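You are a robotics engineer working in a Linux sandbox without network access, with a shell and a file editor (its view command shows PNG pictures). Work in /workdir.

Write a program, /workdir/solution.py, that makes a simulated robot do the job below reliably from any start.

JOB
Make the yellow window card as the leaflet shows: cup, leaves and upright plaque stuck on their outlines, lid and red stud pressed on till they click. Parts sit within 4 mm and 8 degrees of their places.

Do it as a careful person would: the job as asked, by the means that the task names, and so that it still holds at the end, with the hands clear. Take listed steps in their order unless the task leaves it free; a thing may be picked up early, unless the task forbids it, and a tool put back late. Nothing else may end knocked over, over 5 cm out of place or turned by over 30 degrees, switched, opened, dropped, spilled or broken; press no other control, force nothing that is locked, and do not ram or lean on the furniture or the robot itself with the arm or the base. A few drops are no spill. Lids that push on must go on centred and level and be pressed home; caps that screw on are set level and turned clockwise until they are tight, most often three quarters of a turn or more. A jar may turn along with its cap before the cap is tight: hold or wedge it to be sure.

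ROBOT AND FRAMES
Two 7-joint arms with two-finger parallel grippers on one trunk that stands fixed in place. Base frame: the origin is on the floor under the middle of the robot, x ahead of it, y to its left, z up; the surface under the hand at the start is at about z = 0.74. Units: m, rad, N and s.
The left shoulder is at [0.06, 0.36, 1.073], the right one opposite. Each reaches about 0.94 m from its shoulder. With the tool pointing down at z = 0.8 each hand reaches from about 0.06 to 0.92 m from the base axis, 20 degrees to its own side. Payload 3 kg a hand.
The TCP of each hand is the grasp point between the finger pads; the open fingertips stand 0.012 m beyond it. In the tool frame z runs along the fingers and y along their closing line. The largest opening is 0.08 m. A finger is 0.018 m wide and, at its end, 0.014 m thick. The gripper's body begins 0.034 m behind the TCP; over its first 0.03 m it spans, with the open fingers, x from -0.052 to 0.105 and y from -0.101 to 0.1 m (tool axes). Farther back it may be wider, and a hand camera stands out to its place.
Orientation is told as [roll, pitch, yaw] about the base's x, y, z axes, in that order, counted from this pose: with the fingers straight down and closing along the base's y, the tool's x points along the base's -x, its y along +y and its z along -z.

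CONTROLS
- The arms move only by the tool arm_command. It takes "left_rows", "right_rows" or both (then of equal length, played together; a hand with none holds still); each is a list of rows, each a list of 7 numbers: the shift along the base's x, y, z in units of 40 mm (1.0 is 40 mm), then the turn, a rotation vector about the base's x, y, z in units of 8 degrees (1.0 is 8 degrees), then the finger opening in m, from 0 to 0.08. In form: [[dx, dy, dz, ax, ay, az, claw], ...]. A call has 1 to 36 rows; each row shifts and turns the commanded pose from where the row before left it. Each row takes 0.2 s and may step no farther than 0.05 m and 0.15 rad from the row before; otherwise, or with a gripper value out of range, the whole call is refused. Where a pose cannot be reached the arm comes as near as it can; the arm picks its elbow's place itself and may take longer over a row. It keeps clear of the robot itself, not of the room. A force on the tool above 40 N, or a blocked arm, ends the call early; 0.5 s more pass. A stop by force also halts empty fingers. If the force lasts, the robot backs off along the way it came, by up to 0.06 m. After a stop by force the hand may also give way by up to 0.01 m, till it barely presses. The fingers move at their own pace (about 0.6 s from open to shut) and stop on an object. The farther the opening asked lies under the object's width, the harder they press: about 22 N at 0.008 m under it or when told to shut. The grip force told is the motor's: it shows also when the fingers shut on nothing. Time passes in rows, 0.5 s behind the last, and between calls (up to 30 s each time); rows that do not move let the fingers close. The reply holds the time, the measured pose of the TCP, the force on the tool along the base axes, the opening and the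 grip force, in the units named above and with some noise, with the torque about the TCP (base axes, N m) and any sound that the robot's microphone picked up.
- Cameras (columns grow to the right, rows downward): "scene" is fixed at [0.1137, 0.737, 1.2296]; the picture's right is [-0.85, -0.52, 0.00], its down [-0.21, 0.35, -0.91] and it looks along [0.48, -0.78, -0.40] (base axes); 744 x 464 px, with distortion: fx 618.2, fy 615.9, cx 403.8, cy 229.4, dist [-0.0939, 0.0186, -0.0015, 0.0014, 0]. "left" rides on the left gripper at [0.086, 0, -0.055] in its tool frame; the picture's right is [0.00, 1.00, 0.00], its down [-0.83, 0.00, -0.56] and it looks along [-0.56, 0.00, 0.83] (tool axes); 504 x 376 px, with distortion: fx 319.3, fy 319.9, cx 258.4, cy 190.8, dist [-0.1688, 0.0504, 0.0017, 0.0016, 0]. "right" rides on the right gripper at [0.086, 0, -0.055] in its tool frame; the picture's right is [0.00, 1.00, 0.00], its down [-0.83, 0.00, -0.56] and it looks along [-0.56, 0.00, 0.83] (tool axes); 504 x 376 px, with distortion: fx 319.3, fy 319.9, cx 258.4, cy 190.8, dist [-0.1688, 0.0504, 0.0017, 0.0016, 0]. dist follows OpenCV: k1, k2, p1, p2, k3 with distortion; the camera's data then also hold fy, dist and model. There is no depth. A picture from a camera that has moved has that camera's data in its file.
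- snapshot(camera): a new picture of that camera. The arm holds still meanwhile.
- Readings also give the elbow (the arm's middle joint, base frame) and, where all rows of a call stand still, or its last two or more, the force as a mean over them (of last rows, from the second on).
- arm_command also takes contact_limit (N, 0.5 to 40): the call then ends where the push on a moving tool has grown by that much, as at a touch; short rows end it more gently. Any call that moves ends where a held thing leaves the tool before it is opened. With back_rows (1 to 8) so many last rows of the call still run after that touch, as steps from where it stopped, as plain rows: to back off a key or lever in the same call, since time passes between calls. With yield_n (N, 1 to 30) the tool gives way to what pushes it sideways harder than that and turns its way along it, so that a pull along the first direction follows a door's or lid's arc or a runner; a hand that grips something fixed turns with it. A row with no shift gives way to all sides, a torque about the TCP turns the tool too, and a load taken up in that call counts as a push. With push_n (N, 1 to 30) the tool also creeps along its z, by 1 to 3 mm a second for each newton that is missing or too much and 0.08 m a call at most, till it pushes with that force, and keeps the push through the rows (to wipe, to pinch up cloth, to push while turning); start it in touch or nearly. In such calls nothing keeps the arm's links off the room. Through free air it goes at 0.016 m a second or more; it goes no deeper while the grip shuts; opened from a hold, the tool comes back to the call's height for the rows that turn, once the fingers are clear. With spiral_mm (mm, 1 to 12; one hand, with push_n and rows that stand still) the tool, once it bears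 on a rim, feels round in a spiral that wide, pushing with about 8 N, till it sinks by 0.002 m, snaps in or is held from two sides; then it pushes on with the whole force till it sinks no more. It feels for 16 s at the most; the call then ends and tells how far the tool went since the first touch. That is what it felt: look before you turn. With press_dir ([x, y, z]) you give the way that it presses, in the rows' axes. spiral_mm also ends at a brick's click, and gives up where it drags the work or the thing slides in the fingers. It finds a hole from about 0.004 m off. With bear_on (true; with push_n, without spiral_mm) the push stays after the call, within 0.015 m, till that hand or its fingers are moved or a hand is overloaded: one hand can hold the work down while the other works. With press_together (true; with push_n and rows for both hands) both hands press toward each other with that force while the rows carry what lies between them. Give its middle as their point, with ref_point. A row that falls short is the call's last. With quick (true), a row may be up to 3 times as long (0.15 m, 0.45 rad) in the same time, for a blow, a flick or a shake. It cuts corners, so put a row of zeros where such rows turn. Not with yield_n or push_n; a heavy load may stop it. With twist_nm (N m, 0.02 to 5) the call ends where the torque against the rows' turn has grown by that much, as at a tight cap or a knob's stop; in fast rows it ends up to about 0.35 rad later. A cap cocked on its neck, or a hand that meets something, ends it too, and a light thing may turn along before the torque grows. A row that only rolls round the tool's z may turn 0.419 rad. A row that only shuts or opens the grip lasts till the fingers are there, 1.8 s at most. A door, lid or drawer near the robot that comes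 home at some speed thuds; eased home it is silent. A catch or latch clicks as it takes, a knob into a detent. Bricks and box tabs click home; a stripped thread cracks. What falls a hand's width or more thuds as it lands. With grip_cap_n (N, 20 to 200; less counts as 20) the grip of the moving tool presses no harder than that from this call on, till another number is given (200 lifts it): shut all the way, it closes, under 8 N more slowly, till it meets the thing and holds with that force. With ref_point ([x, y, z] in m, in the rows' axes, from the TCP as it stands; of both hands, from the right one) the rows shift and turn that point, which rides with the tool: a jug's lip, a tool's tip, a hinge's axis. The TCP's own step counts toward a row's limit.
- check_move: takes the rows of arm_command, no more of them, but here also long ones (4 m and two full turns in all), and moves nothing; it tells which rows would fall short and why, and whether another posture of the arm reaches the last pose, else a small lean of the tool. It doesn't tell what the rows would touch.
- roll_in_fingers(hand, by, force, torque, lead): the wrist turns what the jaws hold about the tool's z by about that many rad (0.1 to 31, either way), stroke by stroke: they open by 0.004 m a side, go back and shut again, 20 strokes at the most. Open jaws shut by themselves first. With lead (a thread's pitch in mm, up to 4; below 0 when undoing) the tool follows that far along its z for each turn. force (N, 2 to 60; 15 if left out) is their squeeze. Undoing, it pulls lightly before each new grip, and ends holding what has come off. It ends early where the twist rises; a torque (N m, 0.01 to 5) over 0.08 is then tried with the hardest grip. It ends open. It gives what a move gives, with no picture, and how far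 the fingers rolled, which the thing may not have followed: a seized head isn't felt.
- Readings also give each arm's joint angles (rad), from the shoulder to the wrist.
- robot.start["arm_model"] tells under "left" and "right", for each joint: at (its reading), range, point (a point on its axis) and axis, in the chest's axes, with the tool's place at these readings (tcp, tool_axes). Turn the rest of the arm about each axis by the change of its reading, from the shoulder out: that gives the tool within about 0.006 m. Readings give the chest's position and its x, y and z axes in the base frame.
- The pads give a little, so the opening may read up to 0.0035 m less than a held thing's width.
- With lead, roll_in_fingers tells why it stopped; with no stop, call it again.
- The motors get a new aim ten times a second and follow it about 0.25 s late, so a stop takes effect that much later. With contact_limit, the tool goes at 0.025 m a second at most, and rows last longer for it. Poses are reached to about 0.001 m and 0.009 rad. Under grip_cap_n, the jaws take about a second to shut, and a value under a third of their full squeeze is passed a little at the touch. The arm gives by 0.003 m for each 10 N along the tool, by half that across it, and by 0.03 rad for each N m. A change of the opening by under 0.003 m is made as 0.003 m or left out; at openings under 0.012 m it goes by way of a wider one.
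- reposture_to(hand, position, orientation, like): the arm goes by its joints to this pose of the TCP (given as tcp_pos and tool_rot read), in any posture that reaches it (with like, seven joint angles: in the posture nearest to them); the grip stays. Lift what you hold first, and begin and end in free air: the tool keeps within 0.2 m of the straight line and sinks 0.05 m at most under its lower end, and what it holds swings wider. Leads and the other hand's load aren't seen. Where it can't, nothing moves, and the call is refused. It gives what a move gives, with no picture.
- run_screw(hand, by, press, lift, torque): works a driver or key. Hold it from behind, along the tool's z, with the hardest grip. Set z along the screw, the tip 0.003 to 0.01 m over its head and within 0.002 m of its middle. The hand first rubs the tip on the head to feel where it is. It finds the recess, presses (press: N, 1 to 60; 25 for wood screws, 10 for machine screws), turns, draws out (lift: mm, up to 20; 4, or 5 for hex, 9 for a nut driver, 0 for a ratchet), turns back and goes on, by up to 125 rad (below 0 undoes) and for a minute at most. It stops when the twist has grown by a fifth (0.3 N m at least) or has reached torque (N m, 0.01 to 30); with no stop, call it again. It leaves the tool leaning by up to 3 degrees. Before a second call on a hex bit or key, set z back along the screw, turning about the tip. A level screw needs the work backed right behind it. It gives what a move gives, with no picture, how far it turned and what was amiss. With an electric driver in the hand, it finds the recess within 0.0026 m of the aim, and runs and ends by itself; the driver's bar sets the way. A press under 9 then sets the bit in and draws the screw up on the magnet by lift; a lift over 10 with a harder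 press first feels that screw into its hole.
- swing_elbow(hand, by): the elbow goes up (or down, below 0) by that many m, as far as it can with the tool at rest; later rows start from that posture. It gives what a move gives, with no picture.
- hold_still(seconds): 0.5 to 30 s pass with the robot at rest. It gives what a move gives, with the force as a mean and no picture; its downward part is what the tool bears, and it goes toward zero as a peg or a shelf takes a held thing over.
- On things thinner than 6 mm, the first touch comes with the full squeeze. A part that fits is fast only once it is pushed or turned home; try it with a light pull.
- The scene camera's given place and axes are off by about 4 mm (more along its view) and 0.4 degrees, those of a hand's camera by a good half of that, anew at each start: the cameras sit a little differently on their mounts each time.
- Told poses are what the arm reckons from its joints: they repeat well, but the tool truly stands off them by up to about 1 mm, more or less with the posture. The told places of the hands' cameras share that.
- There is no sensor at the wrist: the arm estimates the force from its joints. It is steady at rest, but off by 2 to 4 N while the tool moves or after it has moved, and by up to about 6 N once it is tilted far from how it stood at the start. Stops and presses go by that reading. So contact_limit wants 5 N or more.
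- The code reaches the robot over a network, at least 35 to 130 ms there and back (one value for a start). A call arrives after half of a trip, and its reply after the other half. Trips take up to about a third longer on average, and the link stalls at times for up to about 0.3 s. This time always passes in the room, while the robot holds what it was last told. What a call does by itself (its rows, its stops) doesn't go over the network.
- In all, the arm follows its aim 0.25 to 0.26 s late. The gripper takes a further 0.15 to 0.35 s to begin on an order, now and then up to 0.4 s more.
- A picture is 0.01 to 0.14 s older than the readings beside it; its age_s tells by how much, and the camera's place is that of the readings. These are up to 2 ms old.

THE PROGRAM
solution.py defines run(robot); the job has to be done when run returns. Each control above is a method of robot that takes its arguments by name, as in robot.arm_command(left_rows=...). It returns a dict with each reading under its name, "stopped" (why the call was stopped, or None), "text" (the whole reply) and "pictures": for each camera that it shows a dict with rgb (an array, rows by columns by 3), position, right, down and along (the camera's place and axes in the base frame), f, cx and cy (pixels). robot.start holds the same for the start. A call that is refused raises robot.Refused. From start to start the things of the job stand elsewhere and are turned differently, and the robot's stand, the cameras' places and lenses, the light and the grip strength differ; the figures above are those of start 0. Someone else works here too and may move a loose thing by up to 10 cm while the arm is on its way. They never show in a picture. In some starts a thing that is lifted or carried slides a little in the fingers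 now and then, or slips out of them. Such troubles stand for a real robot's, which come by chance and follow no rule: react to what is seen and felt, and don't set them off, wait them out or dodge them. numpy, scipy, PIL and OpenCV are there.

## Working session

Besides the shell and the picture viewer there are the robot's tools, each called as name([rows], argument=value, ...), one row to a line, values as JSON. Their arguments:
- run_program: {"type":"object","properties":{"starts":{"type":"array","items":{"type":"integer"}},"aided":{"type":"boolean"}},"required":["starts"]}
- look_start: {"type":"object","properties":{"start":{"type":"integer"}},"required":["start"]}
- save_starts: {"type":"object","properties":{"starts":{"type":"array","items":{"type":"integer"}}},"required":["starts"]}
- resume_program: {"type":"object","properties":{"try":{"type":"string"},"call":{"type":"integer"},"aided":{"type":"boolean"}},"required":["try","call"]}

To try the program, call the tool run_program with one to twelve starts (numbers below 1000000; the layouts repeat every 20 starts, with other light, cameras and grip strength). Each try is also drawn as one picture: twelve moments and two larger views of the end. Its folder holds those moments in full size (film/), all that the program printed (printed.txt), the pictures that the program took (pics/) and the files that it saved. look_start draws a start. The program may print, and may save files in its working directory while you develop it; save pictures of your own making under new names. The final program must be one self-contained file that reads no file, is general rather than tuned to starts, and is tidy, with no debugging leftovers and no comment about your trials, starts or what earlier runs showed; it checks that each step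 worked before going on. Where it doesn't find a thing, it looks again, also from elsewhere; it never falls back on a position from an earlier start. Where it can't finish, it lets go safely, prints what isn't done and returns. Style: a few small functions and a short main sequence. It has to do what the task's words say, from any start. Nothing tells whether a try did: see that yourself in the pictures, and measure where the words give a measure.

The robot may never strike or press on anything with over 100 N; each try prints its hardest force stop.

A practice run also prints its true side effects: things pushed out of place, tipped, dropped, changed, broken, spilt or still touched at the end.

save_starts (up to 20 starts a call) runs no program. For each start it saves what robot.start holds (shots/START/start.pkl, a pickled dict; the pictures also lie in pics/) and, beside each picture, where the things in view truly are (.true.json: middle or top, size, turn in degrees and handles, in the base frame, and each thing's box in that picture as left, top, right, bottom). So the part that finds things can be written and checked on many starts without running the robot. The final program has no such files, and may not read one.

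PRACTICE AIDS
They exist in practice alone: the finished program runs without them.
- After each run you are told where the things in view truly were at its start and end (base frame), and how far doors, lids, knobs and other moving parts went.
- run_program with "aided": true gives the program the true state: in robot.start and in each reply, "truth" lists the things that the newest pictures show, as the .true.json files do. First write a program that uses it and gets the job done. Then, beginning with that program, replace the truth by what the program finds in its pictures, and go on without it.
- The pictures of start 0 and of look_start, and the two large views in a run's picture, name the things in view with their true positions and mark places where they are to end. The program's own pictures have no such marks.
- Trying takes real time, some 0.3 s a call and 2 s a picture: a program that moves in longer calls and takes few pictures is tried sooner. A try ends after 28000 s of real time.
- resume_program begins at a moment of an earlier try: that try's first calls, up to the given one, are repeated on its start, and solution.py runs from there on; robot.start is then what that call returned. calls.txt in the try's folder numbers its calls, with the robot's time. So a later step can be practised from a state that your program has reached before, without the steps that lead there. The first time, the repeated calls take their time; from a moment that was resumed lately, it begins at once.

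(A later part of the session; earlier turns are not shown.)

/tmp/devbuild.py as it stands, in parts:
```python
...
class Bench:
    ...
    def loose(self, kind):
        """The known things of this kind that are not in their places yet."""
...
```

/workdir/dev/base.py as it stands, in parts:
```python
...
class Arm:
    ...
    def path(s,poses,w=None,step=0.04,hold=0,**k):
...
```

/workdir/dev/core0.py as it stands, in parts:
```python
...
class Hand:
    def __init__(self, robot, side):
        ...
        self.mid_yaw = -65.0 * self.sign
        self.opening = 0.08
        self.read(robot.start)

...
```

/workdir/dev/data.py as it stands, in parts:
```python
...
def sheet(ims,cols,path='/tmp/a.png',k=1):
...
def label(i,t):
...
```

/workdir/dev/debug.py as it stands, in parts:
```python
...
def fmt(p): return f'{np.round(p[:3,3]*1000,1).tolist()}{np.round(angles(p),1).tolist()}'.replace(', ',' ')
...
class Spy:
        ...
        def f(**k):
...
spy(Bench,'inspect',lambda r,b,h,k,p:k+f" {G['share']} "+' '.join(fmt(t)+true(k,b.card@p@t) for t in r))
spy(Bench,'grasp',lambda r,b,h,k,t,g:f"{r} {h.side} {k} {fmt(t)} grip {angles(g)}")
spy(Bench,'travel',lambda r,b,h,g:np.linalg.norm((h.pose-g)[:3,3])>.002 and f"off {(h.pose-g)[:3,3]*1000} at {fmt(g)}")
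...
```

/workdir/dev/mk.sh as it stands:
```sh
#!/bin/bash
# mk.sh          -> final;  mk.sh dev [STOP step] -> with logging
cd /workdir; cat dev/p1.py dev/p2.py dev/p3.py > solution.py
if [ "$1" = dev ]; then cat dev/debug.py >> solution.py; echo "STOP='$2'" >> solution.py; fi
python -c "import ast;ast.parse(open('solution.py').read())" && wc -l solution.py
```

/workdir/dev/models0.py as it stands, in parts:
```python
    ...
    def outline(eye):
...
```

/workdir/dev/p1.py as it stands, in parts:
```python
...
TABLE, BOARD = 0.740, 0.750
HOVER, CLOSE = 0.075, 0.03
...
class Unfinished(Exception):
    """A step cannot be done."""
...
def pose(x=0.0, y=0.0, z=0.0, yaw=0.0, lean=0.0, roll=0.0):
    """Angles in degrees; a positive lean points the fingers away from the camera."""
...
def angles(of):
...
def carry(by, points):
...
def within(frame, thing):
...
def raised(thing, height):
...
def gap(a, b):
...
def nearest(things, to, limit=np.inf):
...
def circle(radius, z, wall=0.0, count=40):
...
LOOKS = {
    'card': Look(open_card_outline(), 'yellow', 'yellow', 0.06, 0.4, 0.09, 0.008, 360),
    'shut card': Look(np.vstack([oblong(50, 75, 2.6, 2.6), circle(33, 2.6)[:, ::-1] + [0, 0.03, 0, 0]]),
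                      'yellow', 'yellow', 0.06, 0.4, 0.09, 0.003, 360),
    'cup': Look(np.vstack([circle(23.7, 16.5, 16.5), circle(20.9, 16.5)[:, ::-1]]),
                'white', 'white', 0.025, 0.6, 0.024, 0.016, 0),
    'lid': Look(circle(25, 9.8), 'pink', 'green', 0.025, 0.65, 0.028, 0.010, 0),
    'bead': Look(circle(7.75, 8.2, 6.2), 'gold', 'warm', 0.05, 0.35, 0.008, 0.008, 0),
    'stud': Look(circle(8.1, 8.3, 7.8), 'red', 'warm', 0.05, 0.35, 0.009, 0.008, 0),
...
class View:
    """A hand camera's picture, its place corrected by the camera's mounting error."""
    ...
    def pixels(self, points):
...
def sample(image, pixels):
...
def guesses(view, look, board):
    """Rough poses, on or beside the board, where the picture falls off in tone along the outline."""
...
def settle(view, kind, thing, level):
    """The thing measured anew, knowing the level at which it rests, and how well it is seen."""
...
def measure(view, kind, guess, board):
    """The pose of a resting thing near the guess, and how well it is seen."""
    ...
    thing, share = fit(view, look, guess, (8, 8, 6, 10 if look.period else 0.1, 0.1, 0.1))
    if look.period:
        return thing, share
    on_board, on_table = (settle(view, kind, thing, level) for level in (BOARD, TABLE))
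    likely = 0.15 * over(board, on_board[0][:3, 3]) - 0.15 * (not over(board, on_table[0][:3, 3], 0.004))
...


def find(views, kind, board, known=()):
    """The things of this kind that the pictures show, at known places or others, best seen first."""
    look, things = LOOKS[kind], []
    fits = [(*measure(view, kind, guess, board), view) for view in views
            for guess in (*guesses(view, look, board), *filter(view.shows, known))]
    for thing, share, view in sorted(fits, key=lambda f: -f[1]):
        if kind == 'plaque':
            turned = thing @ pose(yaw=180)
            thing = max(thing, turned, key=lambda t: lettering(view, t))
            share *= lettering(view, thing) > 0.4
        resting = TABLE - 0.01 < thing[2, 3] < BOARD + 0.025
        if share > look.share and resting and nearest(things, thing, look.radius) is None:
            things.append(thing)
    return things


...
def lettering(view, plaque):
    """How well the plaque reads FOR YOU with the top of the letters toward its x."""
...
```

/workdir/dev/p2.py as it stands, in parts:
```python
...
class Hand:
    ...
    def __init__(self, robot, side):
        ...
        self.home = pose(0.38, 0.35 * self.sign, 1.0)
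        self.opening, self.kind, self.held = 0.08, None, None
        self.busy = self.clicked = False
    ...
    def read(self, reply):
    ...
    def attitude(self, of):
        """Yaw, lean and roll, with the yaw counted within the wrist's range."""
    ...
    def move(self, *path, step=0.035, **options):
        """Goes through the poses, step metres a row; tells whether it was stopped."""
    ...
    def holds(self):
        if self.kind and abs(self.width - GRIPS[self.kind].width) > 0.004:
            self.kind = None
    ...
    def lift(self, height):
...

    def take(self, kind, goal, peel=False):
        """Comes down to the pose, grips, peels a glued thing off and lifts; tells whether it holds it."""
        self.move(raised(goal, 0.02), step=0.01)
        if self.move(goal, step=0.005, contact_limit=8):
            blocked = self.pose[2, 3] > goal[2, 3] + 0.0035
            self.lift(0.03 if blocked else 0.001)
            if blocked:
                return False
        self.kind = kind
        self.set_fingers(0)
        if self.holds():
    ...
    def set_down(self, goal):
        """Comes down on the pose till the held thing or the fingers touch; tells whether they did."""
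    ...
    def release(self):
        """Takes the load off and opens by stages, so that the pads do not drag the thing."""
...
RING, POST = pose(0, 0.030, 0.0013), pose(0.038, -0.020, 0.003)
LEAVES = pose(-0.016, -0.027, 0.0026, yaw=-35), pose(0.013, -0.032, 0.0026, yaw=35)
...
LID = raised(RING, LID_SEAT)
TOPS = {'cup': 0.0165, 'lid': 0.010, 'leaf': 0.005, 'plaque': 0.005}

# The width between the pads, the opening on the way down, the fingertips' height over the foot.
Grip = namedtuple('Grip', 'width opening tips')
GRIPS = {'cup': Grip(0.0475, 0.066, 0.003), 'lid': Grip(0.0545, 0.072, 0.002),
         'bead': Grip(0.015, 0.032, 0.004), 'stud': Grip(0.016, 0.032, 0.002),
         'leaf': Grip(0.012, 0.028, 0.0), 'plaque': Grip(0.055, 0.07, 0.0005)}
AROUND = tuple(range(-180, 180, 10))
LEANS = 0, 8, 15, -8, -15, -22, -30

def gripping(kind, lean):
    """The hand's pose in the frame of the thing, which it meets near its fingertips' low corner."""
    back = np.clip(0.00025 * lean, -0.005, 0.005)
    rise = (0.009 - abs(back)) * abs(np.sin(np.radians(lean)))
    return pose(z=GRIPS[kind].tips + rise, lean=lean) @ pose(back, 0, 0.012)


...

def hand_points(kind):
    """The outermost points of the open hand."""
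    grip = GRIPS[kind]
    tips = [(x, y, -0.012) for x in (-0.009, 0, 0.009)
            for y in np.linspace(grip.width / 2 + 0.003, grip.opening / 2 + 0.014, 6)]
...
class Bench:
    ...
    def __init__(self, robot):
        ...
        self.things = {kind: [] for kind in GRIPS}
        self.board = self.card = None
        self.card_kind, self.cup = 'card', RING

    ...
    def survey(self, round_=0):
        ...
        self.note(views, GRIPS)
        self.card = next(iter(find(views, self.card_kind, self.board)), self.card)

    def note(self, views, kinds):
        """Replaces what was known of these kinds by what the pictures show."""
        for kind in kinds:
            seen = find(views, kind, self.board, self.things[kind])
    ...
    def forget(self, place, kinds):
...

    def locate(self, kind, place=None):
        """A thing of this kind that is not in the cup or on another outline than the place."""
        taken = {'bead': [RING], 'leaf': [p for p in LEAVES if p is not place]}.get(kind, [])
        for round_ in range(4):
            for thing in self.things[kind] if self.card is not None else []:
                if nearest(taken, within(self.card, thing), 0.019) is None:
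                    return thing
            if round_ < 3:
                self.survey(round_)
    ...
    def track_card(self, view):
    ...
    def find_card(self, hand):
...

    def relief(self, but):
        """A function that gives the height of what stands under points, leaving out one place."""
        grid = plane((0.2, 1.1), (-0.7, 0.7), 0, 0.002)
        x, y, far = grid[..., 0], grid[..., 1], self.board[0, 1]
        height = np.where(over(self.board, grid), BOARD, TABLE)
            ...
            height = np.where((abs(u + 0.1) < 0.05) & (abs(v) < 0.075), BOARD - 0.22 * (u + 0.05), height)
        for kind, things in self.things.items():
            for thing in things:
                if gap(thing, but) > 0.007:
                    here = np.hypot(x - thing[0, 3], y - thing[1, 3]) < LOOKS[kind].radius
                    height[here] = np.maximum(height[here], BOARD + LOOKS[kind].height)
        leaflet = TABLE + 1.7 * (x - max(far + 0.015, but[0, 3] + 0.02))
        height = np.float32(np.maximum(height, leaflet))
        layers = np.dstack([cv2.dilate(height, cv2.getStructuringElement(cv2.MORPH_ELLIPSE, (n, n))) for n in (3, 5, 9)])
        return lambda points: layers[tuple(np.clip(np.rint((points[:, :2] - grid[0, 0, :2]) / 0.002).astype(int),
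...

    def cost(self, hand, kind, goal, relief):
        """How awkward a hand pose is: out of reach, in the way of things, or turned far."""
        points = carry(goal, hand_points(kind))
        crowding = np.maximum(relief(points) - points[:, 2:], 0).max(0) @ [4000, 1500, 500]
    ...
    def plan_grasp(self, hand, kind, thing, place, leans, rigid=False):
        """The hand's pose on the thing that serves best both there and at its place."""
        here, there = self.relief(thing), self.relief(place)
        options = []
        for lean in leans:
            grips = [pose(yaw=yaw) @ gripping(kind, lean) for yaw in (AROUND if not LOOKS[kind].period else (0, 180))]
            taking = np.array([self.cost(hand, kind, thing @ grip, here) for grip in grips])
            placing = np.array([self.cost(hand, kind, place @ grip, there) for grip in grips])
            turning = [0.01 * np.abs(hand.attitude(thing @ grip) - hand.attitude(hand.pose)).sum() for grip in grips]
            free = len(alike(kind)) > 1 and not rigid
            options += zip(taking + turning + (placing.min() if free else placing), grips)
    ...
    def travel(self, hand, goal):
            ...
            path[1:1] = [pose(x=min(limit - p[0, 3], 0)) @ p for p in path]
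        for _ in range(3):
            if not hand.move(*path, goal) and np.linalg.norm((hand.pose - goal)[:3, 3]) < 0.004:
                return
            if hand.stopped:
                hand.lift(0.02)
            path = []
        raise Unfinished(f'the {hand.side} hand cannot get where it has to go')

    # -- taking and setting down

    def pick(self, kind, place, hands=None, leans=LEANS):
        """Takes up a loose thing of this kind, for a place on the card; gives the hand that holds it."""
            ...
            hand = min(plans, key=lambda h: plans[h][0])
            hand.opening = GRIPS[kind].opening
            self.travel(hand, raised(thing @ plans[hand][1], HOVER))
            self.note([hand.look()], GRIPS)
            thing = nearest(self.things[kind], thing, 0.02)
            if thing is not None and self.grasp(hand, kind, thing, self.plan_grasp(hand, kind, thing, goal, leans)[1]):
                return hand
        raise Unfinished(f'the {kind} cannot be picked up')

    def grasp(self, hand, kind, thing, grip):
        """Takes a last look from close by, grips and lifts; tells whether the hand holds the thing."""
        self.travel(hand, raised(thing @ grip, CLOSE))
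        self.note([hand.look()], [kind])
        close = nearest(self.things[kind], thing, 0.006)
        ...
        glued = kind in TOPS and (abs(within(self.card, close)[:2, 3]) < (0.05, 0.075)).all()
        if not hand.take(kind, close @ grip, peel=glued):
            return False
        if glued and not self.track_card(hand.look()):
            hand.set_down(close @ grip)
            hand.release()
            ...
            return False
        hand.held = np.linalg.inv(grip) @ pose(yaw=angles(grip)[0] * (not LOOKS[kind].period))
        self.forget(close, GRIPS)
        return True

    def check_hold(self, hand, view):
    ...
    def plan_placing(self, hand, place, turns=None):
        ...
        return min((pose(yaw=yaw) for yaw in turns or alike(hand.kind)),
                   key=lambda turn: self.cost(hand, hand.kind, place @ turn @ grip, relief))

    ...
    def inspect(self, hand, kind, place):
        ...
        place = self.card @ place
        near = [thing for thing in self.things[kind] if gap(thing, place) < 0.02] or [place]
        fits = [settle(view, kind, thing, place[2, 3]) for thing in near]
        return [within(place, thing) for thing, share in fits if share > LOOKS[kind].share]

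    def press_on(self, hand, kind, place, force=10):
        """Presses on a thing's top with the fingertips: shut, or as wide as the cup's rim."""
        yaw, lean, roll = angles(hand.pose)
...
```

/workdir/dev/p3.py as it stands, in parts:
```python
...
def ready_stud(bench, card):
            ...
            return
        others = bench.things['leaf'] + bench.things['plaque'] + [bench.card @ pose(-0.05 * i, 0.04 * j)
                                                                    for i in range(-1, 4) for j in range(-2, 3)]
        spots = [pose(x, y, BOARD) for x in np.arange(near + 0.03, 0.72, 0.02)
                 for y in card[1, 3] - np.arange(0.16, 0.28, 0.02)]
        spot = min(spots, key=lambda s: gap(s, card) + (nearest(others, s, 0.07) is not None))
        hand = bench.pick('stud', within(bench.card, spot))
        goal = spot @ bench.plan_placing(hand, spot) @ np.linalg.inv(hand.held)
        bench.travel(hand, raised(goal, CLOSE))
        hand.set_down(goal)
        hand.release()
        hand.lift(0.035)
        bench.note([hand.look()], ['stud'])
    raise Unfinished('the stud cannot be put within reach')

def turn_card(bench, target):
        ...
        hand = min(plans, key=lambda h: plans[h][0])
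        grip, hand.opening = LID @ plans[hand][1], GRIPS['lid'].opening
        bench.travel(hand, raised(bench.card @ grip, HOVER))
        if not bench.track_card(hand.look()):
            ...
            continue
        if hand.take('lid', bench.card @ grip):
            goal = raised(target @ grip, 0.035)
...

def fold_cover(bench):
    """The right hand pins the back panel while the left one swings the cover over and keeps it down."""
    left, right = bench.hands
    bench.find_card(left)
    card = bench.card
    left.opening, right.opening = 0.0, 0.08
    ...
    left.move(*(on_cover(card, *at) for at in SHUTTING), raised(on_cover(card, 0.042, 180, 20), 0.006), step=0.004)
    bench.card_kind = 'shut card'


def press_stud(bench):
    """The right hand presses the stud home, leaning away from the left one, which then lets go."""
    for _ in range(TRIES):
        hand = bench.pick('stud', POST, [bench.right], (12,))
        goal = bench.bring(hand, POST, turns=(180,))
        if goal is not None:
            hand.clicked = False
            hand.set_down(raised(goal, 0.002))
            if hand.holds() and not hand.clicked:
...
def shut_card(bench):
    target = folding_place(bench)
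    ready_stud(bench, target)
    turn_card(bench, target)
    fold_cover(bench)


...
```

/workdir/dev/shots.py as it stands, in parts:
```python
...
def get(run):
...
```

```bash
cd /workdir; cp dev/p1.py /tmp/p1_037.py; cp dev/p2.py /tmp/p2_037.py; cp dev/p3.py /tmp/p3_037.py; python - <<'EOF'
import re
def sub(path, old, new, count=1):
    s=open(path).read()
    assert s.count(old)>=1, (path, old)
    assert count!=1 or s.count(old)==1, (path, old, s.count(old))
    open(path,'w').write(s.replace(old,new))
p='dev/p1.py'
sub(p,'''def find(views, kind, board, known=()):
    """The things of this kind that the pictures show, at known places or others, best seen first."""
    look, things = LOOKS[kind], []
    fits = [(*measure(view, kind, guess, board), view) for view in views
            for guess in (*guesses(view, look, board), *filter(view.shows, known))]
    for thing, share, view in sorted(fits, key=lambda f: -f[1]):
        if kind == 'plaque':
            turned = thing @ pose(yaw=180)
            thing = max(thing, turned, key=lambda t: lettering(view, t))
            share *= lettering(view, thing) > 0.4
        resting = TABLE - 0.01 < thing[2, 3] < BOARD + 0.025
        if share > look.share and resting and nearest(things, thing, look.radius) is None:
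            things.append(thing)
    return things
''','''def distinct(fits, look):
    """The well seen things among the fits, each one once, the best seen first."""
    things = []
    for thing, share in sorted(fits, key=lambda f: -f[1]):
        resting = TABLE - 0.01 < thing[2, 3] < BOARD + 0.025
        if share > look.share and resting and nearest(things, thing, min(1.6 * look.radius, 0.013)) is None:
            things.append(thing)
    return things


def find(views, kind, board, known=()):
    """The things of this kind that the pictures show, at known places or others."""
    return distinct([measure(view, kind, guess, board) for view in views
                     for guess in (*guesses(view, LOOKS[kind], board), *filter(view.shows, known))], LOOKS[kind])
''')
sub(p,'''    if look.period:
        return thing, share
''','''    if kind == 'plaque':
        thing = max(thing, thing @ pose(yaw=180), key=lambda t: lettering(view, t))
        share *= lettering(view, thing) > 0.4
    if look.period:
        return thing, share
''')
sub(p,"nearest(things, thing, min(1.6 * look.radius, 0.013))","nearest(things, thing, max(look.radius, 0.012))")
sub(p,"'gold', 'warm', 0.05, 0.35,","'gold', 'warm', 0.05, 0.3,")

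p='dev/p2.py'
sub(p,"self.opening, self.kind, self.held = 0.08, None, None","self.opening = 0.08\n        self.kind = self.grip = self.held = None")
sub(p,"abs(self.width - GRIPS[self.kind].width)","abs(self.width - self.grip.width)")
sub(p,'''    def take(self, kind, goal, peel=False):
        """Comes down to the pose, grips, peels a glued thing off and lifts; tells whether it holds it."""
        self.move(raised(goal, 0.02), step=0.01)
        if self.move(goal, step=0.005, contact_limit=8):
            blocked = self.pose[2, 3] > goal[2, 3] + 0.0035
            self.lift(0.03 if blocked else 0.001)
            if blocked:
                return False
        self.kind = kind
''','''    def take(self, kind, thing, grip, peel=False):
        """Comes down on the thing, grips, peels it off if glued and lifts; tells whether it holds it."""
        goal = thing @ grip.pose
        self.move(raised(goal, 0.02), step=0.01)
        if self.move(goal, step=0.005, contact_limit=8):
            if self.pose[2, 3] > goal[2, 3] + 0.0035:
                self.bumps += [self.pose @ pose(0, side * (grip.opening / 2 + 0.007), -0.012) for side in (-1, 1)]
                self.lift(0.03)
                return False
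            self.lift(0.001)
        self.kind, self.grip, self.held = kind, grip, np.linalg.inv(grip.pose)
''')
sub(p,"self.opening = 0.08\n","self.opening, self.bumps = 0.08, []\n")
sub(p,'''# The width between the pads, the opening on the way down, the fingertips' height over the foot.
Grip = namedtuple('Grip', 'width opening tips')
''','''# The width between the pads, the opening on the way down, the fingertips' height over the foot,
# and the hand's pose in the frame of the thing.
Grip = namedtuple('Grip', 'width opening tips pose spare', defaults=(pose(), False))
''')
sub(p,'''AROUND = tuple''','''# A spare grip serves only to move a thing that is hemmed in to a free spot.
SPARE = {'leaf': [Grip(0.012, 0.02, 0.0, pose(x), True) for x in (0, -0.007, 0.007)]
         + [Grip(0.025, 0.036, 0.0, pose(0, y, yaw=90), True) for y in (0, -0.005, 0.005)],
         'plaque': [Grip(0.015, 0.026, 0.0005, pose(0, y, yaw=90), True) for y in (0, -0.02, 0.02)]}
AROUND = tuple''')
sub(p,'''def gripping(kind, lean):
    """The hand's pose in the frame of the thing, which it meets near its fingertips' low corner."""
    back = np.clip(0.00025 * lean, -0.005, 0.005)
    rise = (0.009 - abs(back)) * abs(np.sin(np.radians(lean)))
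    return pose(z=GRIPS[kind].tips + rise, lean=lean) @ pose(back, 0, 0.012)
''','''def gripping(grip, yaw, lean):
    """The grip turned and leaned so that the thing lies near the fingertips' low corner."""
    back = np.clip(0.00025 * lean, -0.005, 0.005)
    rise = (0.009 - abs(back)) * abs(np.sin(np.radians(lean)))
    return grip._replace(pose=grip.pose @ pose(0, 0, grip.tips + rise, yaw, lean) @ pose(back, 0, 0.012))
''')
sub(p,'''def hand_points(kind):
    """The outermost points of the open hand."""
    grip = GRIPS[kind]
''','''def hand_points(grip):
    """The outermost points of the open hand."""
''')
sub(p,"self.board = self.card = None\n","self.board = self.card = self.rails = None\n")
sub(p,'''        self.card = next(iter(find(views, self.card_kind, self.board)), self.card)
''','''        self.card = next(iter(find(views, self.card_kind, self.board)), self.card)
        if self.rails is None:
            self.rails = [(kind, raised(t, -TOPS[kind])) for kind in SPARE for t in self.things[kind]
                          if t[2, 3] > BOARD + 0.004]
''')
sub(p,'''    def locate(self, kind, place=None):
        """A thing of this kind that is not in the cup or on another outline than the place."""
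        taken = {'bead': [RING], 'leaf': [p for p in LEAVES if p is not place]}.get(kind, [])
        for round_ in range(4):
            for thing in self.things[kind] if self.card is not None else []:
                if nearest(taken, within(self.card, thing), 0.019) is None:
                    return thing
''','''    def loose(self, kind, place):
        """The things of this kind that are not in the cup or on another outline than the place."""
        taken, reach = ([RING], 0.028) if kind == 'bead' else ([p for p in LEAVES if p is not place], 0.007)
        return [thing for thing in self.things[kind]
                if kind not in ('bead', 'leaf') or nearest(taken, within(self.card, thing), reach) is None]

    def locate(self, kind, place=None):
        """A loose thing of this kind; looks for it and for the card where they are not known."""
        for round_ in range(4):
            if self.card is not None and self.loose(kind, place):
                return self.loose(kind, place)[0]
''')
sub(p,'''        for kind, things in self.things.items():
            for thing in things:
                if gap(thing, but) > 0.007:
                    here = np.hypot(x - thing[0, 3], y - thing[1, 3]) < LOOKS[kind].radius
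                    height[here] = np.maximum(height[here], BOARD + LOOKS[kind].height)
        leaflet = TABLE + 1.7 * (x - max(far + 0.015, but[0, 3] + 0.02))
        height = np.float32(np.maximum(height, leaflet))
''','''        height = np.float32(np.maximum(height, TABLE + 1.7 * (x - max(far + 0.015, but[0, 3] + 0.02))))
        shapes = [carry(thing, LOOKS[kind].outline[:, 0, :3]) for kind, thing in self.standing()
                  if gap(thing, but) > 0.007]
        shapes += [carry(bump, circle(6, 0)[:, 0, :3]) for hand in self.hands for bump in hand.bumps]
        for shape in sorted(shapes, key=lambda shape: shape[0, 2]):
            cells = np.rint((shape - grid[0, 0])[:, 1::-1] / 0.002).astype(np.int32)
            cv2.fillConvexPoly(height, cv2.convexHull(cells), shape[0, 2])
''')
sub(p,"x, y, far = grid[..., 0], grid[..., 1], self.board[0, 1]","x, far = grid[..., 0], self.board[0, 1]")
sub(p,'''    def relief(self, but):''','''    def standing(self):
        """Kinds and poses of all that stands on the board; a rail counts as what first lay on it."""
        return self.rails + [(kind, thing) for kind, things in self.things.items() for thing in things]

    def free_spot(self, near, ys):
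        """The bare spot of the board within the range of y that is closest to a place."""
        others = [thing for _, thing in self.standing()]
        others += [self.card @ pose(u, v) for u in np.arange(-0.15, 0.06, 0.05) for v in (-0.075, 0, 0.075)
                   if u > -0.06 or self.card_kind == 'card']
        spots = [pose(x, y, BOARD) for x in np.arange(self.board[0, 0] + 0.03, 0.72, 0.02) for y in np.arange(*ys, 0.02)]
        return min(spots, key=lambda spot: gap(spot, near) + 5 * max(0.07 - gap(spot, nearest(others, spot)), 0))

    def relief(self, but):''')
sub(p,"def cost(self, hand, kind, goal, relief):","def cost(self, hand, grip, goal, relief):")
sub(p,"hand_points(kind))","hand_points(grip))")
sub(p,'''        """The hand's pose on the thing that serves best both there and at its place."""
        here, there = self.relief(thing), self.relief(place)
        options = []
        for lean in leans:
            grips = [pose(yaw=yaw) @ gripping(kind, lean) for yaw in (AROUND if not LOOKS[kind].period else (0, 180))]
            taking = np.array([self.cost(hand, kind, thing @ grip, here) for grip in grips])
            placing = np.array([self.cost(hand, kind, place @ grip, there) for grip in grips])
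            turning = [0.01 * np.abs(hand.attitude(thing @ grip) - hand.attitude(hand.pose)).sum() for grip in grips]
''','''        """The cost of the grip that serves best both at the thing and at its place, and that grip."""
        here, there = self.relief(thing), self.relief(place)
        options = []
        for way, lean in product([GRIPS[kind], *SPARE.get(kind, ())], leans):
            grips = [gripping(way, yaw, lean) for yaw in ((0, 180) if kind in SPARE else AROUND)]
            taking = np.array([self.cost(hand, way, thing @ grip.pose, here) for grip in grips])
            placing = np.array([25 if way.spare else self.cost(hand, way, place @ grip.pose, there) for grip in grips])
            turning = [0.01 * np.abs(hand.attitude(thing @ g.pose) - hand.attitude(hand.pose)).sum() for g in grips]
''')
sub(p,'''            hand.opening = GRIPS[kind].opening
            self.travel(hand, raised(thing @ plans[hand][1], HOVER))
            self.note([hand.look()], GRIPS)
            thing = nearest(self.things[kind], thing, 0.02)
            if thing is not None and self.grasp(hand, kind, thing, self.plan_grasp(hand, kind, thing, goal, leans)[1]):
                return hand
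''','''            hand.opening = plans[hand][1].opening
            self.travel(hand, raised(thing @ plans[hand][1].pose, HOVER))
            self.note([hand.look()], GRIPS)
            thing = nearest(self.loose(kind, place), thing, 0.02)
            if thing is not None and self.grasp(hand, kind, thing, self.plan_grasp(hand, kind, thing, goal, leans)[1]):
                self.left.bumps, self.right.bumps = [], []
                if not hand.grip.spare:
                    return hand
                self.set_aside(hand, self.free_spot(thing, np.clip(thing[1, 3] + [-0.12, 0.12], -0.3, 0.3)))
''')
sub(p,'''        self.travel(hand, raised(thing @ grip, CLOSE))
''','''        hand.opening = grip.opening
        self.travel(hand, raised(thing @ grip.pose, CLOSE))
''')
sub(p,"hand.take(kind, close @ grip, peel=glued)","hand.take(kind, close, grip, peel=glued)")
sub(p,"hand.set_down(close @ grip)","hand.set_down(close @ grip.pose)")
sub(p,'''        hand.held = np.linalg.inv(grip) @ pose(yaw=angles(grip)[0] * (not LOOKS[kind].period))
        self.forget(close, GRIPS)
        return True
''','''        if not LOOKS[kind].period:
            hand.held = hand.held @ pose(yaw=angles(grip.pose)[0])
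        self.forget(close, GRIPS)
        return True

    def set_aside(self, hand, spot):
        kind, goal = hand.kind, spot @ self.plan_placing(hand, spot, AROUND) @ np.linalg.inv(hand.held)
        self.travel(hand, raised(goal, CLOSE))
        hand.set_down(goal)
        hand.release()
        hand.lift(0.035)
        self.note([hand.look()], [kind])
''')
sub(p,"self.cost(hand, hand.kind, place @ turn @ grip, relief)","self.cost(hand, hand.grip, place @ turn @ grip, relief)")
sub(p,'''        near = [thing for thing in self.things[kind] if gap(thing, place) < 0.02] or [place]
        fits = [settle(view, kind, thing, place[2, 3]) for thing in near]
        return [within(place, thing) for thing, share in fits if share > LOOKS[kind].share]
''','''        near = [thing for thing in self.things[kind] if gap(thing, place) < 0.02] or [place]
        if kind == 'bead':
            near = [place @ pose(yaw=yaw) @ pose(0.01) for yaw in AROUND[::3]]
        fits = [settle(view, kind, thing, place[2, 3]) for thing in near]
        return [within(place, thing) for thing in distinct(fits, LOOKS[kind]) if gap(thing, place) < 0.018]
''')

p='dev/p3.py'
sub(p,'''        others = bench.things['leaf'] + bench.things['plaque'] + [bench.card @ pose(-0.05 * i, 0.04 * j)
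                                                                    for i in range(-1, 4) for j in range(-2, 3)]
        spots = [pose(x, y, BOARD) for x in np.arange(near + 0.03, 0.72, 0.02)
                 for y in card[1, 3] - np.arange(0.16, 0.28, 0.02)]
        spot = min(spots, key=lambda s: gap(s, card) + (nearest(others, s, 0.07) is not None))
        hand = bench.pick('stud', within(bench.card, spot))
        goal = spot @ bench.plan_placing(hand, spot) @ np.linalg.inv(hand.held)
        bench.travel(hand, raised(goal, CLOSE))
        hand.set_down(goal)
        hand.release()
        hand.lift(0.035)
        bench.note([hand.look()], ['stud'])
''','''        spot = bench.free_spot(card, card[1, 3] - [0.26, 0.15])
        bench.set_aside(bench.pick('stud', within(bench.card, spot)), spot)
''')
sub(p,'''        grip, hand.opening = LID @ plans[hand][1], GRIPS['lid'].opening
''','''        grip, hand.opening = LID @ plans[hand][1].pose, GRIPS['lid'].opening
''')
sub(p,"if hand.take('lid', bench.card @ grip):","if hand.take('lid', bench.card @ LID, plans[hand][1]):")
sub(p,'''def fold_cover(bench):
    """The right hand pins the back panel while the left one swings the cover over and keeps it down."""
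    left, right = bench.hands
''','''def fold_cover(bench):
    """The right hand pins the back panel while the left one swings the cover over and keeps it down."""
    left, right = bench.hands
    left.busy, bench.card_kind = False, 'card'
''')
sub(p,'''    bench.card_kind = 'shut card'

''','''    bench.card_kind = 'shut card'


def is_shut(bench):
    """Whether the right hand sees the pink flower that is printed round the window."""
    bench.travel(bench.right, raised(bench.card @ POST @ pose(yaw=180, lean=12), HOVER))
    view = bench.right.look()
    flower = view.pixels(carry(bench.card @ RING, circle(37, 2)[None, :, 0, :3]))
    return bench.track_card(view) and np.nanmean(sample(view.colour['pink'], flower)) > 0.4

''')
sub(p,'''    ready_stud(bench, target)
    turn_card(bench, target)
    fold_cover(bench)
''','''    for _ in range(3):
        ready_stud(bench, target)
        turn_card(bench, target)
        fold_cover(bench)
        if is_shut(bench):
            return
        bench.left.lift(0.12)
        bench.left.busy, bench.card_kind = False, 'card'
        bench.find_card(bench.right)
    raise Unfinished('the cover does not fold shut')
''')
sub(p,"    left.busy, bench.card_kind = False, 'card'\n    bench.find_card(left)","    bench.find_card(left)")
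p='dev/debug.py'
sub(p,"grip {angles(g)}\")","grip {angles(g.pose)} {'SPARE' if g.spare else ''}\")\nspy(None,'is_shut',lambda r,b:str(r))\nspy(Bench,'set_aside',lambda r,b,h,s:fmt(s))")
EOF
dev/mk.sh dev; cat /tmp/t1.py
```

```text
1033 solution.py
import sys,time; sys.path.insert(0,'/workdir/dev')
from data import *; from p1 import *
np.set_printoptions(precision=1,suppress=True,linewidth=150)
sel=runs() if len(sys.argv)<2 else [runs()[int(i)] for i in sys.argv[1:]]
tm={}; err={}
for r in sel:
    d=load(r); mt={s['side']:mounting_error(s['pic'],pose(*s['pos'],*s['att'])) for s in d['shots'][:2]}
    sv=[s for s in d['shots'] if s['label']=='survey']; V=[View(s['pic'],mt[s['side']]) for s in sv]
    board=find_board(V); b=np.array([x for x in d['things'] if kind(x)=='board'][0]['centre'][:2])
    err.setdefault('board',[]).append((board-b[:,None]).ravel()*1000)
    T={(x['name'],tuple(x['centre'])):x for s in sv for x in s['truth']}.values(); msg=[]
    for k in LOOKS:
        if k=='shut card': continue
        t=time.time(); F=[find([v],k,board) for v in V]; tm[k]=tm.get(k,0)+(time.time()-t)/4/len(sel)
        tr=[pose(*x['centre'][:2],x['foot_top_z'][0],x['yaw']) for x in T if kind(x)==k]
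        for x in tr:
            g=[f for ff in F for f in ff if gap(f,x)<.015]
            if not g: msg.append(f'MISS {k} {x[:2,3].round(2).tolist()}')
            for f in g: err.setdefault(k,[]).append([*(f[:3,3]-x[:3,3])*1000,wrap(angles(f)[0]-angles(x)[0]-90*(k=='plaque'),0,360 if k=='plaque' else LOOKS[k].period or 1e-6),*angles(f)[1:]])
        for i,ff in enumerate(F):
            for f in ff:
                if nearest(tr,f,.015) is None:
                    o=min(T,key=lambda x:np.linalg.norm(f[:2,3]-x['centre'][:2]))
                    if not(k=='lid' and kind(o)=='cup'): msg.append(f'FALSE {k} v{i} {f[:3,3].round(3).tolist()} near {kind(o)}')
    s=[s for s in d['shots'] if s['label']=='plaque']; o=[]
    for s_ in s:
        v=View(s_['pic'],mt['right']); f=find([v],'plaque',board); o+=[lettering(v,f[0]),lettering(v,f[0]@pose(yaw=180)),angles(f[0])[0]]
    c=find(V,'card',board)[0]; x=[x for x in T if kind(x)=='card'][0]
    if gap(c,pose(*x['centre']))>.004: msg.append('CARD BEST WRONG')
    print(r[-3:],[round(float(x),2) for x in o],[m for m in msg if 'FALSE card' not in m])
for k,v in err.items(): print(k,len(v),round(tm.get(k,0),2),np.mean(v,0),np.std(v,0),np.abs(v).max(0))
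```

```bash
cd /workdir; python /tmp/t1.py 2>&1 | cut -c1-200 | tail -32
```

```text
100 [0.82, 0.5, -0.03, 0.76, 0.42, -0.07] []
rt1 [0.84, 0.54, -0.03, 0.8, 0.48, -0.03] []
102 [0.82, 0.5, 0.11, 0.78, 0.45, 0.0] []
103 [0.82, 0.49, 0.03, 0.79, 0.46, -0.04] []
104 [0.83, 0.52, -0.04, 0.78, 0.46, -0.03] []
105 [0.84, 0.54, -0.19, 0.77, 0.44, -0.15] []
106 [0.84, 0.55, 0.12, 0.8, 0.49, 0.0] []
107 [0.81, 0.5, -0.12, 0.78, 0.46, -0.12] []
108 [0.74, 0.46, 0.07, 0.76, 0.45, -0.09] []
109 [0.82, 0.5, -0.29, 0.78, 0.45, -0.2] []
110 [0.81, 0.49, -0.04, 0.79, 0.46, -0.12] []
111 [0.84, 0.57, -0.1, 0.81, 0.5, -0.08] []
112 [0.81, 0.5, -0.02, 0.78, 0.45, 0.03] []
113 [0.82, 0.5, 0.06, 0.78, 0.46, 0.08] []
114 [0.84, 0.56, -0.32, 0.79, 0.48, -0.16] []
t15 [0.84, 0.54, -0.01, 0.8, 0.49, -0.02] []
116 [0.83, 0.55, 0.01, 0.8, 0.5, 0.0] []
117 [0.82, 0.5, 0.09, 0.78, 0.45, 0.03] []
118 [0.82, 0.51, 0.01, 0.79, 0.47, 0.07] []
119 [0.82, 0.52, -0.01, 0.8, 0.48, -0.05] []
board 20 0 [-159.7  159.4 -398.1  397.3] [0.7 1.1 1.3 1.3] [160. 162. 401. 401.]
card 43 0.03 [ 0.1 -0.5  0.5 -0.1  0.1  0. ] [0.9 1.1 0.4 0.2 0.1 0.2] [2.6 3.3 1.8 0.7 0.4 0.5]
cup 23 0.03 [-0.7 -0.1 -0.6  0.  -1.1  0.3] [0.9 1.1 0.4 0.  1.3 1.9] [2.4 2.6 1.6 0.  6.6 4.6]
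lid 31 0.17 [-0.1  0.4 -1.4  0.  -1.5 -0.5] [0.9 1.1 1.8 0.  3.8 1.6] [ 2.1  3.1  7.1  0.  20.9  6.5]
bead 110 0.04 [-0.2 -0.3 -0.8 -0.   0.  -0. ] [1.4 1.8 2.6 0.  0.  0. ] [ 7.6  6.5 10.   0.   0.   0. ]
stud 38 0.02 [-0.1 -0.8 -0.3 -0.   0.   0. ] [0.8 1.6 1.6 0.  0.  0. ] [ 1.7  8.2 10.   0.   0.   0. ]
leaf 66 0.02 [-0.1 -0.4  0.8 -0.1  0.  -0. ] [0.9 0.9 0.5 0.6 0.  0. ] [2.  1.9 1.6 1.5 0.  0. ]
plaque 39 0.05 [-0.3 -0.6  1.6 -0.   0.  -0. ] [0.9 0.8 0.9 0.2 0.  0. ] [2.  1.8 4.6 0.4 0.  0. ]
```

```bash
cd /workdir; cat > /tmp/sh.py <<'EOF'
import sys,glob; sys.path.insert(0,'/workdir/dev')
from shots import get
exec(open('/workdir/dev/p1.py').read())
RING=pose(0,.03,.0013)
for d in sorted(glob.glob('/workdir/runs/03[57]*')):
    S=get(d.split('/')[-1]); o=[]
    for s in S:
        if s['who'] not in (['press_stud','bring'],['fold_cover','find_card']): continue
        v=View(s['pic'],s['mount'])
        o.append((s['card_kind'][0],[round(float(np.nanmean(sample(v.colour['pink'],v.pixels(carry(s['card']@RING,circle(r,2)[None,:,0,:3]))))),2) for r in (35,37,39)],round(float(measure(v,'shut card',s['card'],s['board'])[1]),2)))
    print(d[-12:],o)
EOF
python /tmp/sh.py
```

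```text
035_start200 [('c', [0.17, 0.0, 0.0], 0.59), ('s', [0.24, 0.24, 0.37], 0.68), ('s', [0.55, 0.55, 0.45], 0.54)]
037_start201 []
037_start202 []
037_start203 [('c', [0.11, 0.0, 0.0], 0.58), ('s', [0.21, 0.2, 0.14], 0.69), ('s', [0.53, 0.51, 0.4], 0.53)]
037_start205 [('c', [0.08, 0.06, 0.0], 0.58), ('s', [0.27, 0.4, 0.49], 0.68), ('s', [0.49, 0.5, 0.45], 0.52)]
037_start206 [('c', [0.08, 0.0, 0.0], 0.59), ('s', [0.33, 0.27, 0.38], 0.67), ('s', [0.45, 0.42, 0.32], 0.53)]
037_start207 [('c', [0.04, 0.0, 0.0], 0.59), ('s', [0.19, 0.09, 0.29], 0.66), ('s', [0.24, 0.34, 0.27], 0.53)]
```

```bash
cd /workdir; sed -i "s/sample(v.colour\['pink'\],v.pixels(carry(s\['card'\]@RING,circle(r,2)\[None,:,0,:3\])))/sample(v.tone['green'],v.pixels(carry(s['card']@RING,circle(r,2)[None,:,0,:3])))<-0.03/" /tmp/sh.py; python /tmp/sh.py; python - <<'EOF'
import sys; sys.path.insert(0,'/workdir/dev')
from shots import *
o=[]
for r in ('037_start207','037_start203'):
    S=get(r)
    o+=[label(np.ascontiguousarray(s['pic']['rgb'][::-1,::-1]),str(s['n'])) for s in S if s['who']==['press_stud','bring']]
sheet(o,4,k=0.7)
EOF
```

```text
035_start200 [('c', [0.25, 0.15, 0.0], 0.59), ('s', [0.4, 0.4, 0.55], 0.68), ('s', [0.82, 0.82, 0.75], 0.54)]
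037_start201 []
037_start202 []
037_start203 [('c', [0.28, 0.15, 0.0], 0.58), ('s', [0.42, 0.33, 0.3], 0.69), ('s', [0.8, 0.8, 0.8], 0.53)]
037_start205 [('c', [0.33, 0.23, 0.12], 0.58), ('s', [0.45, 0.75, 0.7], 0.68), ('s', [0.68, 0.65, 0.68], 0.52)]
037_start206 [('c', [0.28, 0.15, 0.0], 0.59), ('s', [0.57, 0.7, 0.5], 0.67), ('s', [0.8, 0.75, 0.72], 0.53)]
037_start207 [('c', [0.25, 0.05, 0.0], 0.59), ('s', [0.5, 0.68, 0.7], 0.66), ('s', [0.9, 0.9, 0.9], 0.53)]
```

View /tmp/a.png

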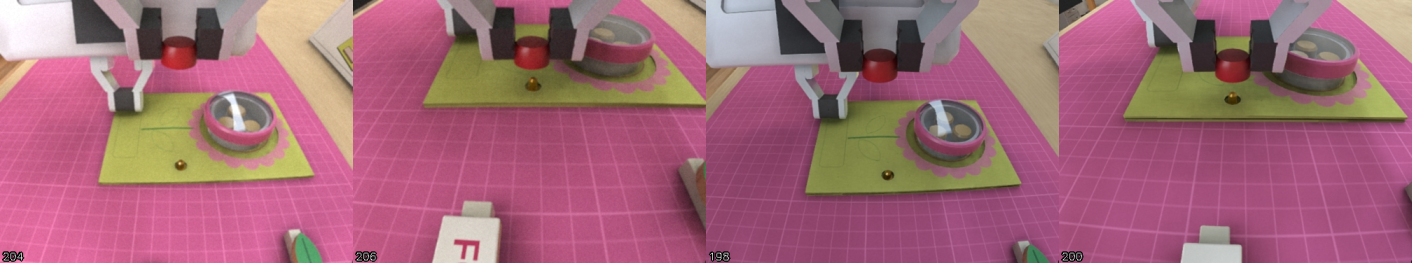

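```bash
cd /workdir; cat > /tmp/sh.py <<'EOF'
import sys,glob; sys.path.insert(0,'/workdir/dev')
from shots import get
exec(open('/workdir/dev/p1.py').read())
RING=pose(0,.03,.0013)
for d in sorted(glob.glob('/workdir/runs/03[57]*')):
    S=get(d.split('/')[-1]); o=[]
    for s in S:
        if s['who'] not in (['press_stud','bring'],['fold_cover','find_card']): continue
        v=View(s['pic'],s['mount']); c=measure(v,'shut card',s['card'],s['board'])[0]
        fl=np.array([[(c@RING@pose(yaw=y)@pose(0.037,0,0.001))[:3,3] for y in range(-70,71,10)]])
        o.append((s['card_kind'][0],round(float(np.mean(sample(v.tone['green'],v.pixels(fl))<-0.03)),2)))
    print(d[-12:],o)
EOF
python /tmp/sh.py
```

```text
035_start200 [('c', 0.13), ('s', 1.0), ('s', 1.0)]
037_start201 []
037_start202 []
037_start203 [('c', 0.2), ('s', 1.0), ('s', 1.0)]
037_start205 [('c', 0.27), ('s', 1.0), ('s', 1.0)]
037_start206 [('c', 0.13), ('s', 1.0), ('s', 1.0)]
037_start207 [('c', 0.07), ('s', 1.0), ('s', 1.0)]
```

```bash
cd /workdir; cat > dev/ed.py <<'EOF'
def sub(path, old, new, count=1):
    path='/workdir/dev/'+path+'.py'
    s=open(path).read()
    assert s.count(old)>=1, (path, old)
    assert count!=1 or s.count(old)==1, (path, old, s.count(old))
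    open(path,'w').write(s.replace(old,new))
EOF
python - <<'EOF'
import sys; sys.path.insert(0,'dev')
from ed import sub
sub('p3','''    flower = view.pixels(carry(bench.card @ RING, circle(37, 2)[None, :, 0, :3]))
    return bench.track_card(view) and np.nanmean(sample(view.colour['pink'], flower)) > 0.4
''','''    if not bench.track_card(view):
        return False
    petals = carry(bench.card @ RING, circle(37, 1)[None, np.arange(-7, 8), 0, :3])
    return np.mean(sample(view.tone['green'], view.pixels(petals)) < -0.03) > 0.6
''')
sub('p3','''            if hand.clicked:
                bench.left.lift(0.04)
                bench.left.busy = False
                return
            bench.inspect(hand, 'stud', POST)
''','''        if sits(bench, hand, 'stud', POST, 0.004) is not None and hand.clicked:
            bench.left.lift(0.04)
            bench.left.busy = False
            return
''')
sub('p3','''        goal = bench.bring(hand, POST, turns=(180,))
        if goal is not None:
            hand.clicked = False
''','''        hand.clicked = False
        goal = bench.bring(hand, POST, turns=(180,))
        if goal is not None:
''')
sub('p3','''    clear_away(bench)
''','''    with suppress(Unfinished, robot.Refused):
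        clear_away(bench)
''')
sub('p1','from itertools import product','from contextlib import suppress\nfrom itertools import product')
EOF
dev/mk.sh dev
```

```text
1036 solution.py
```

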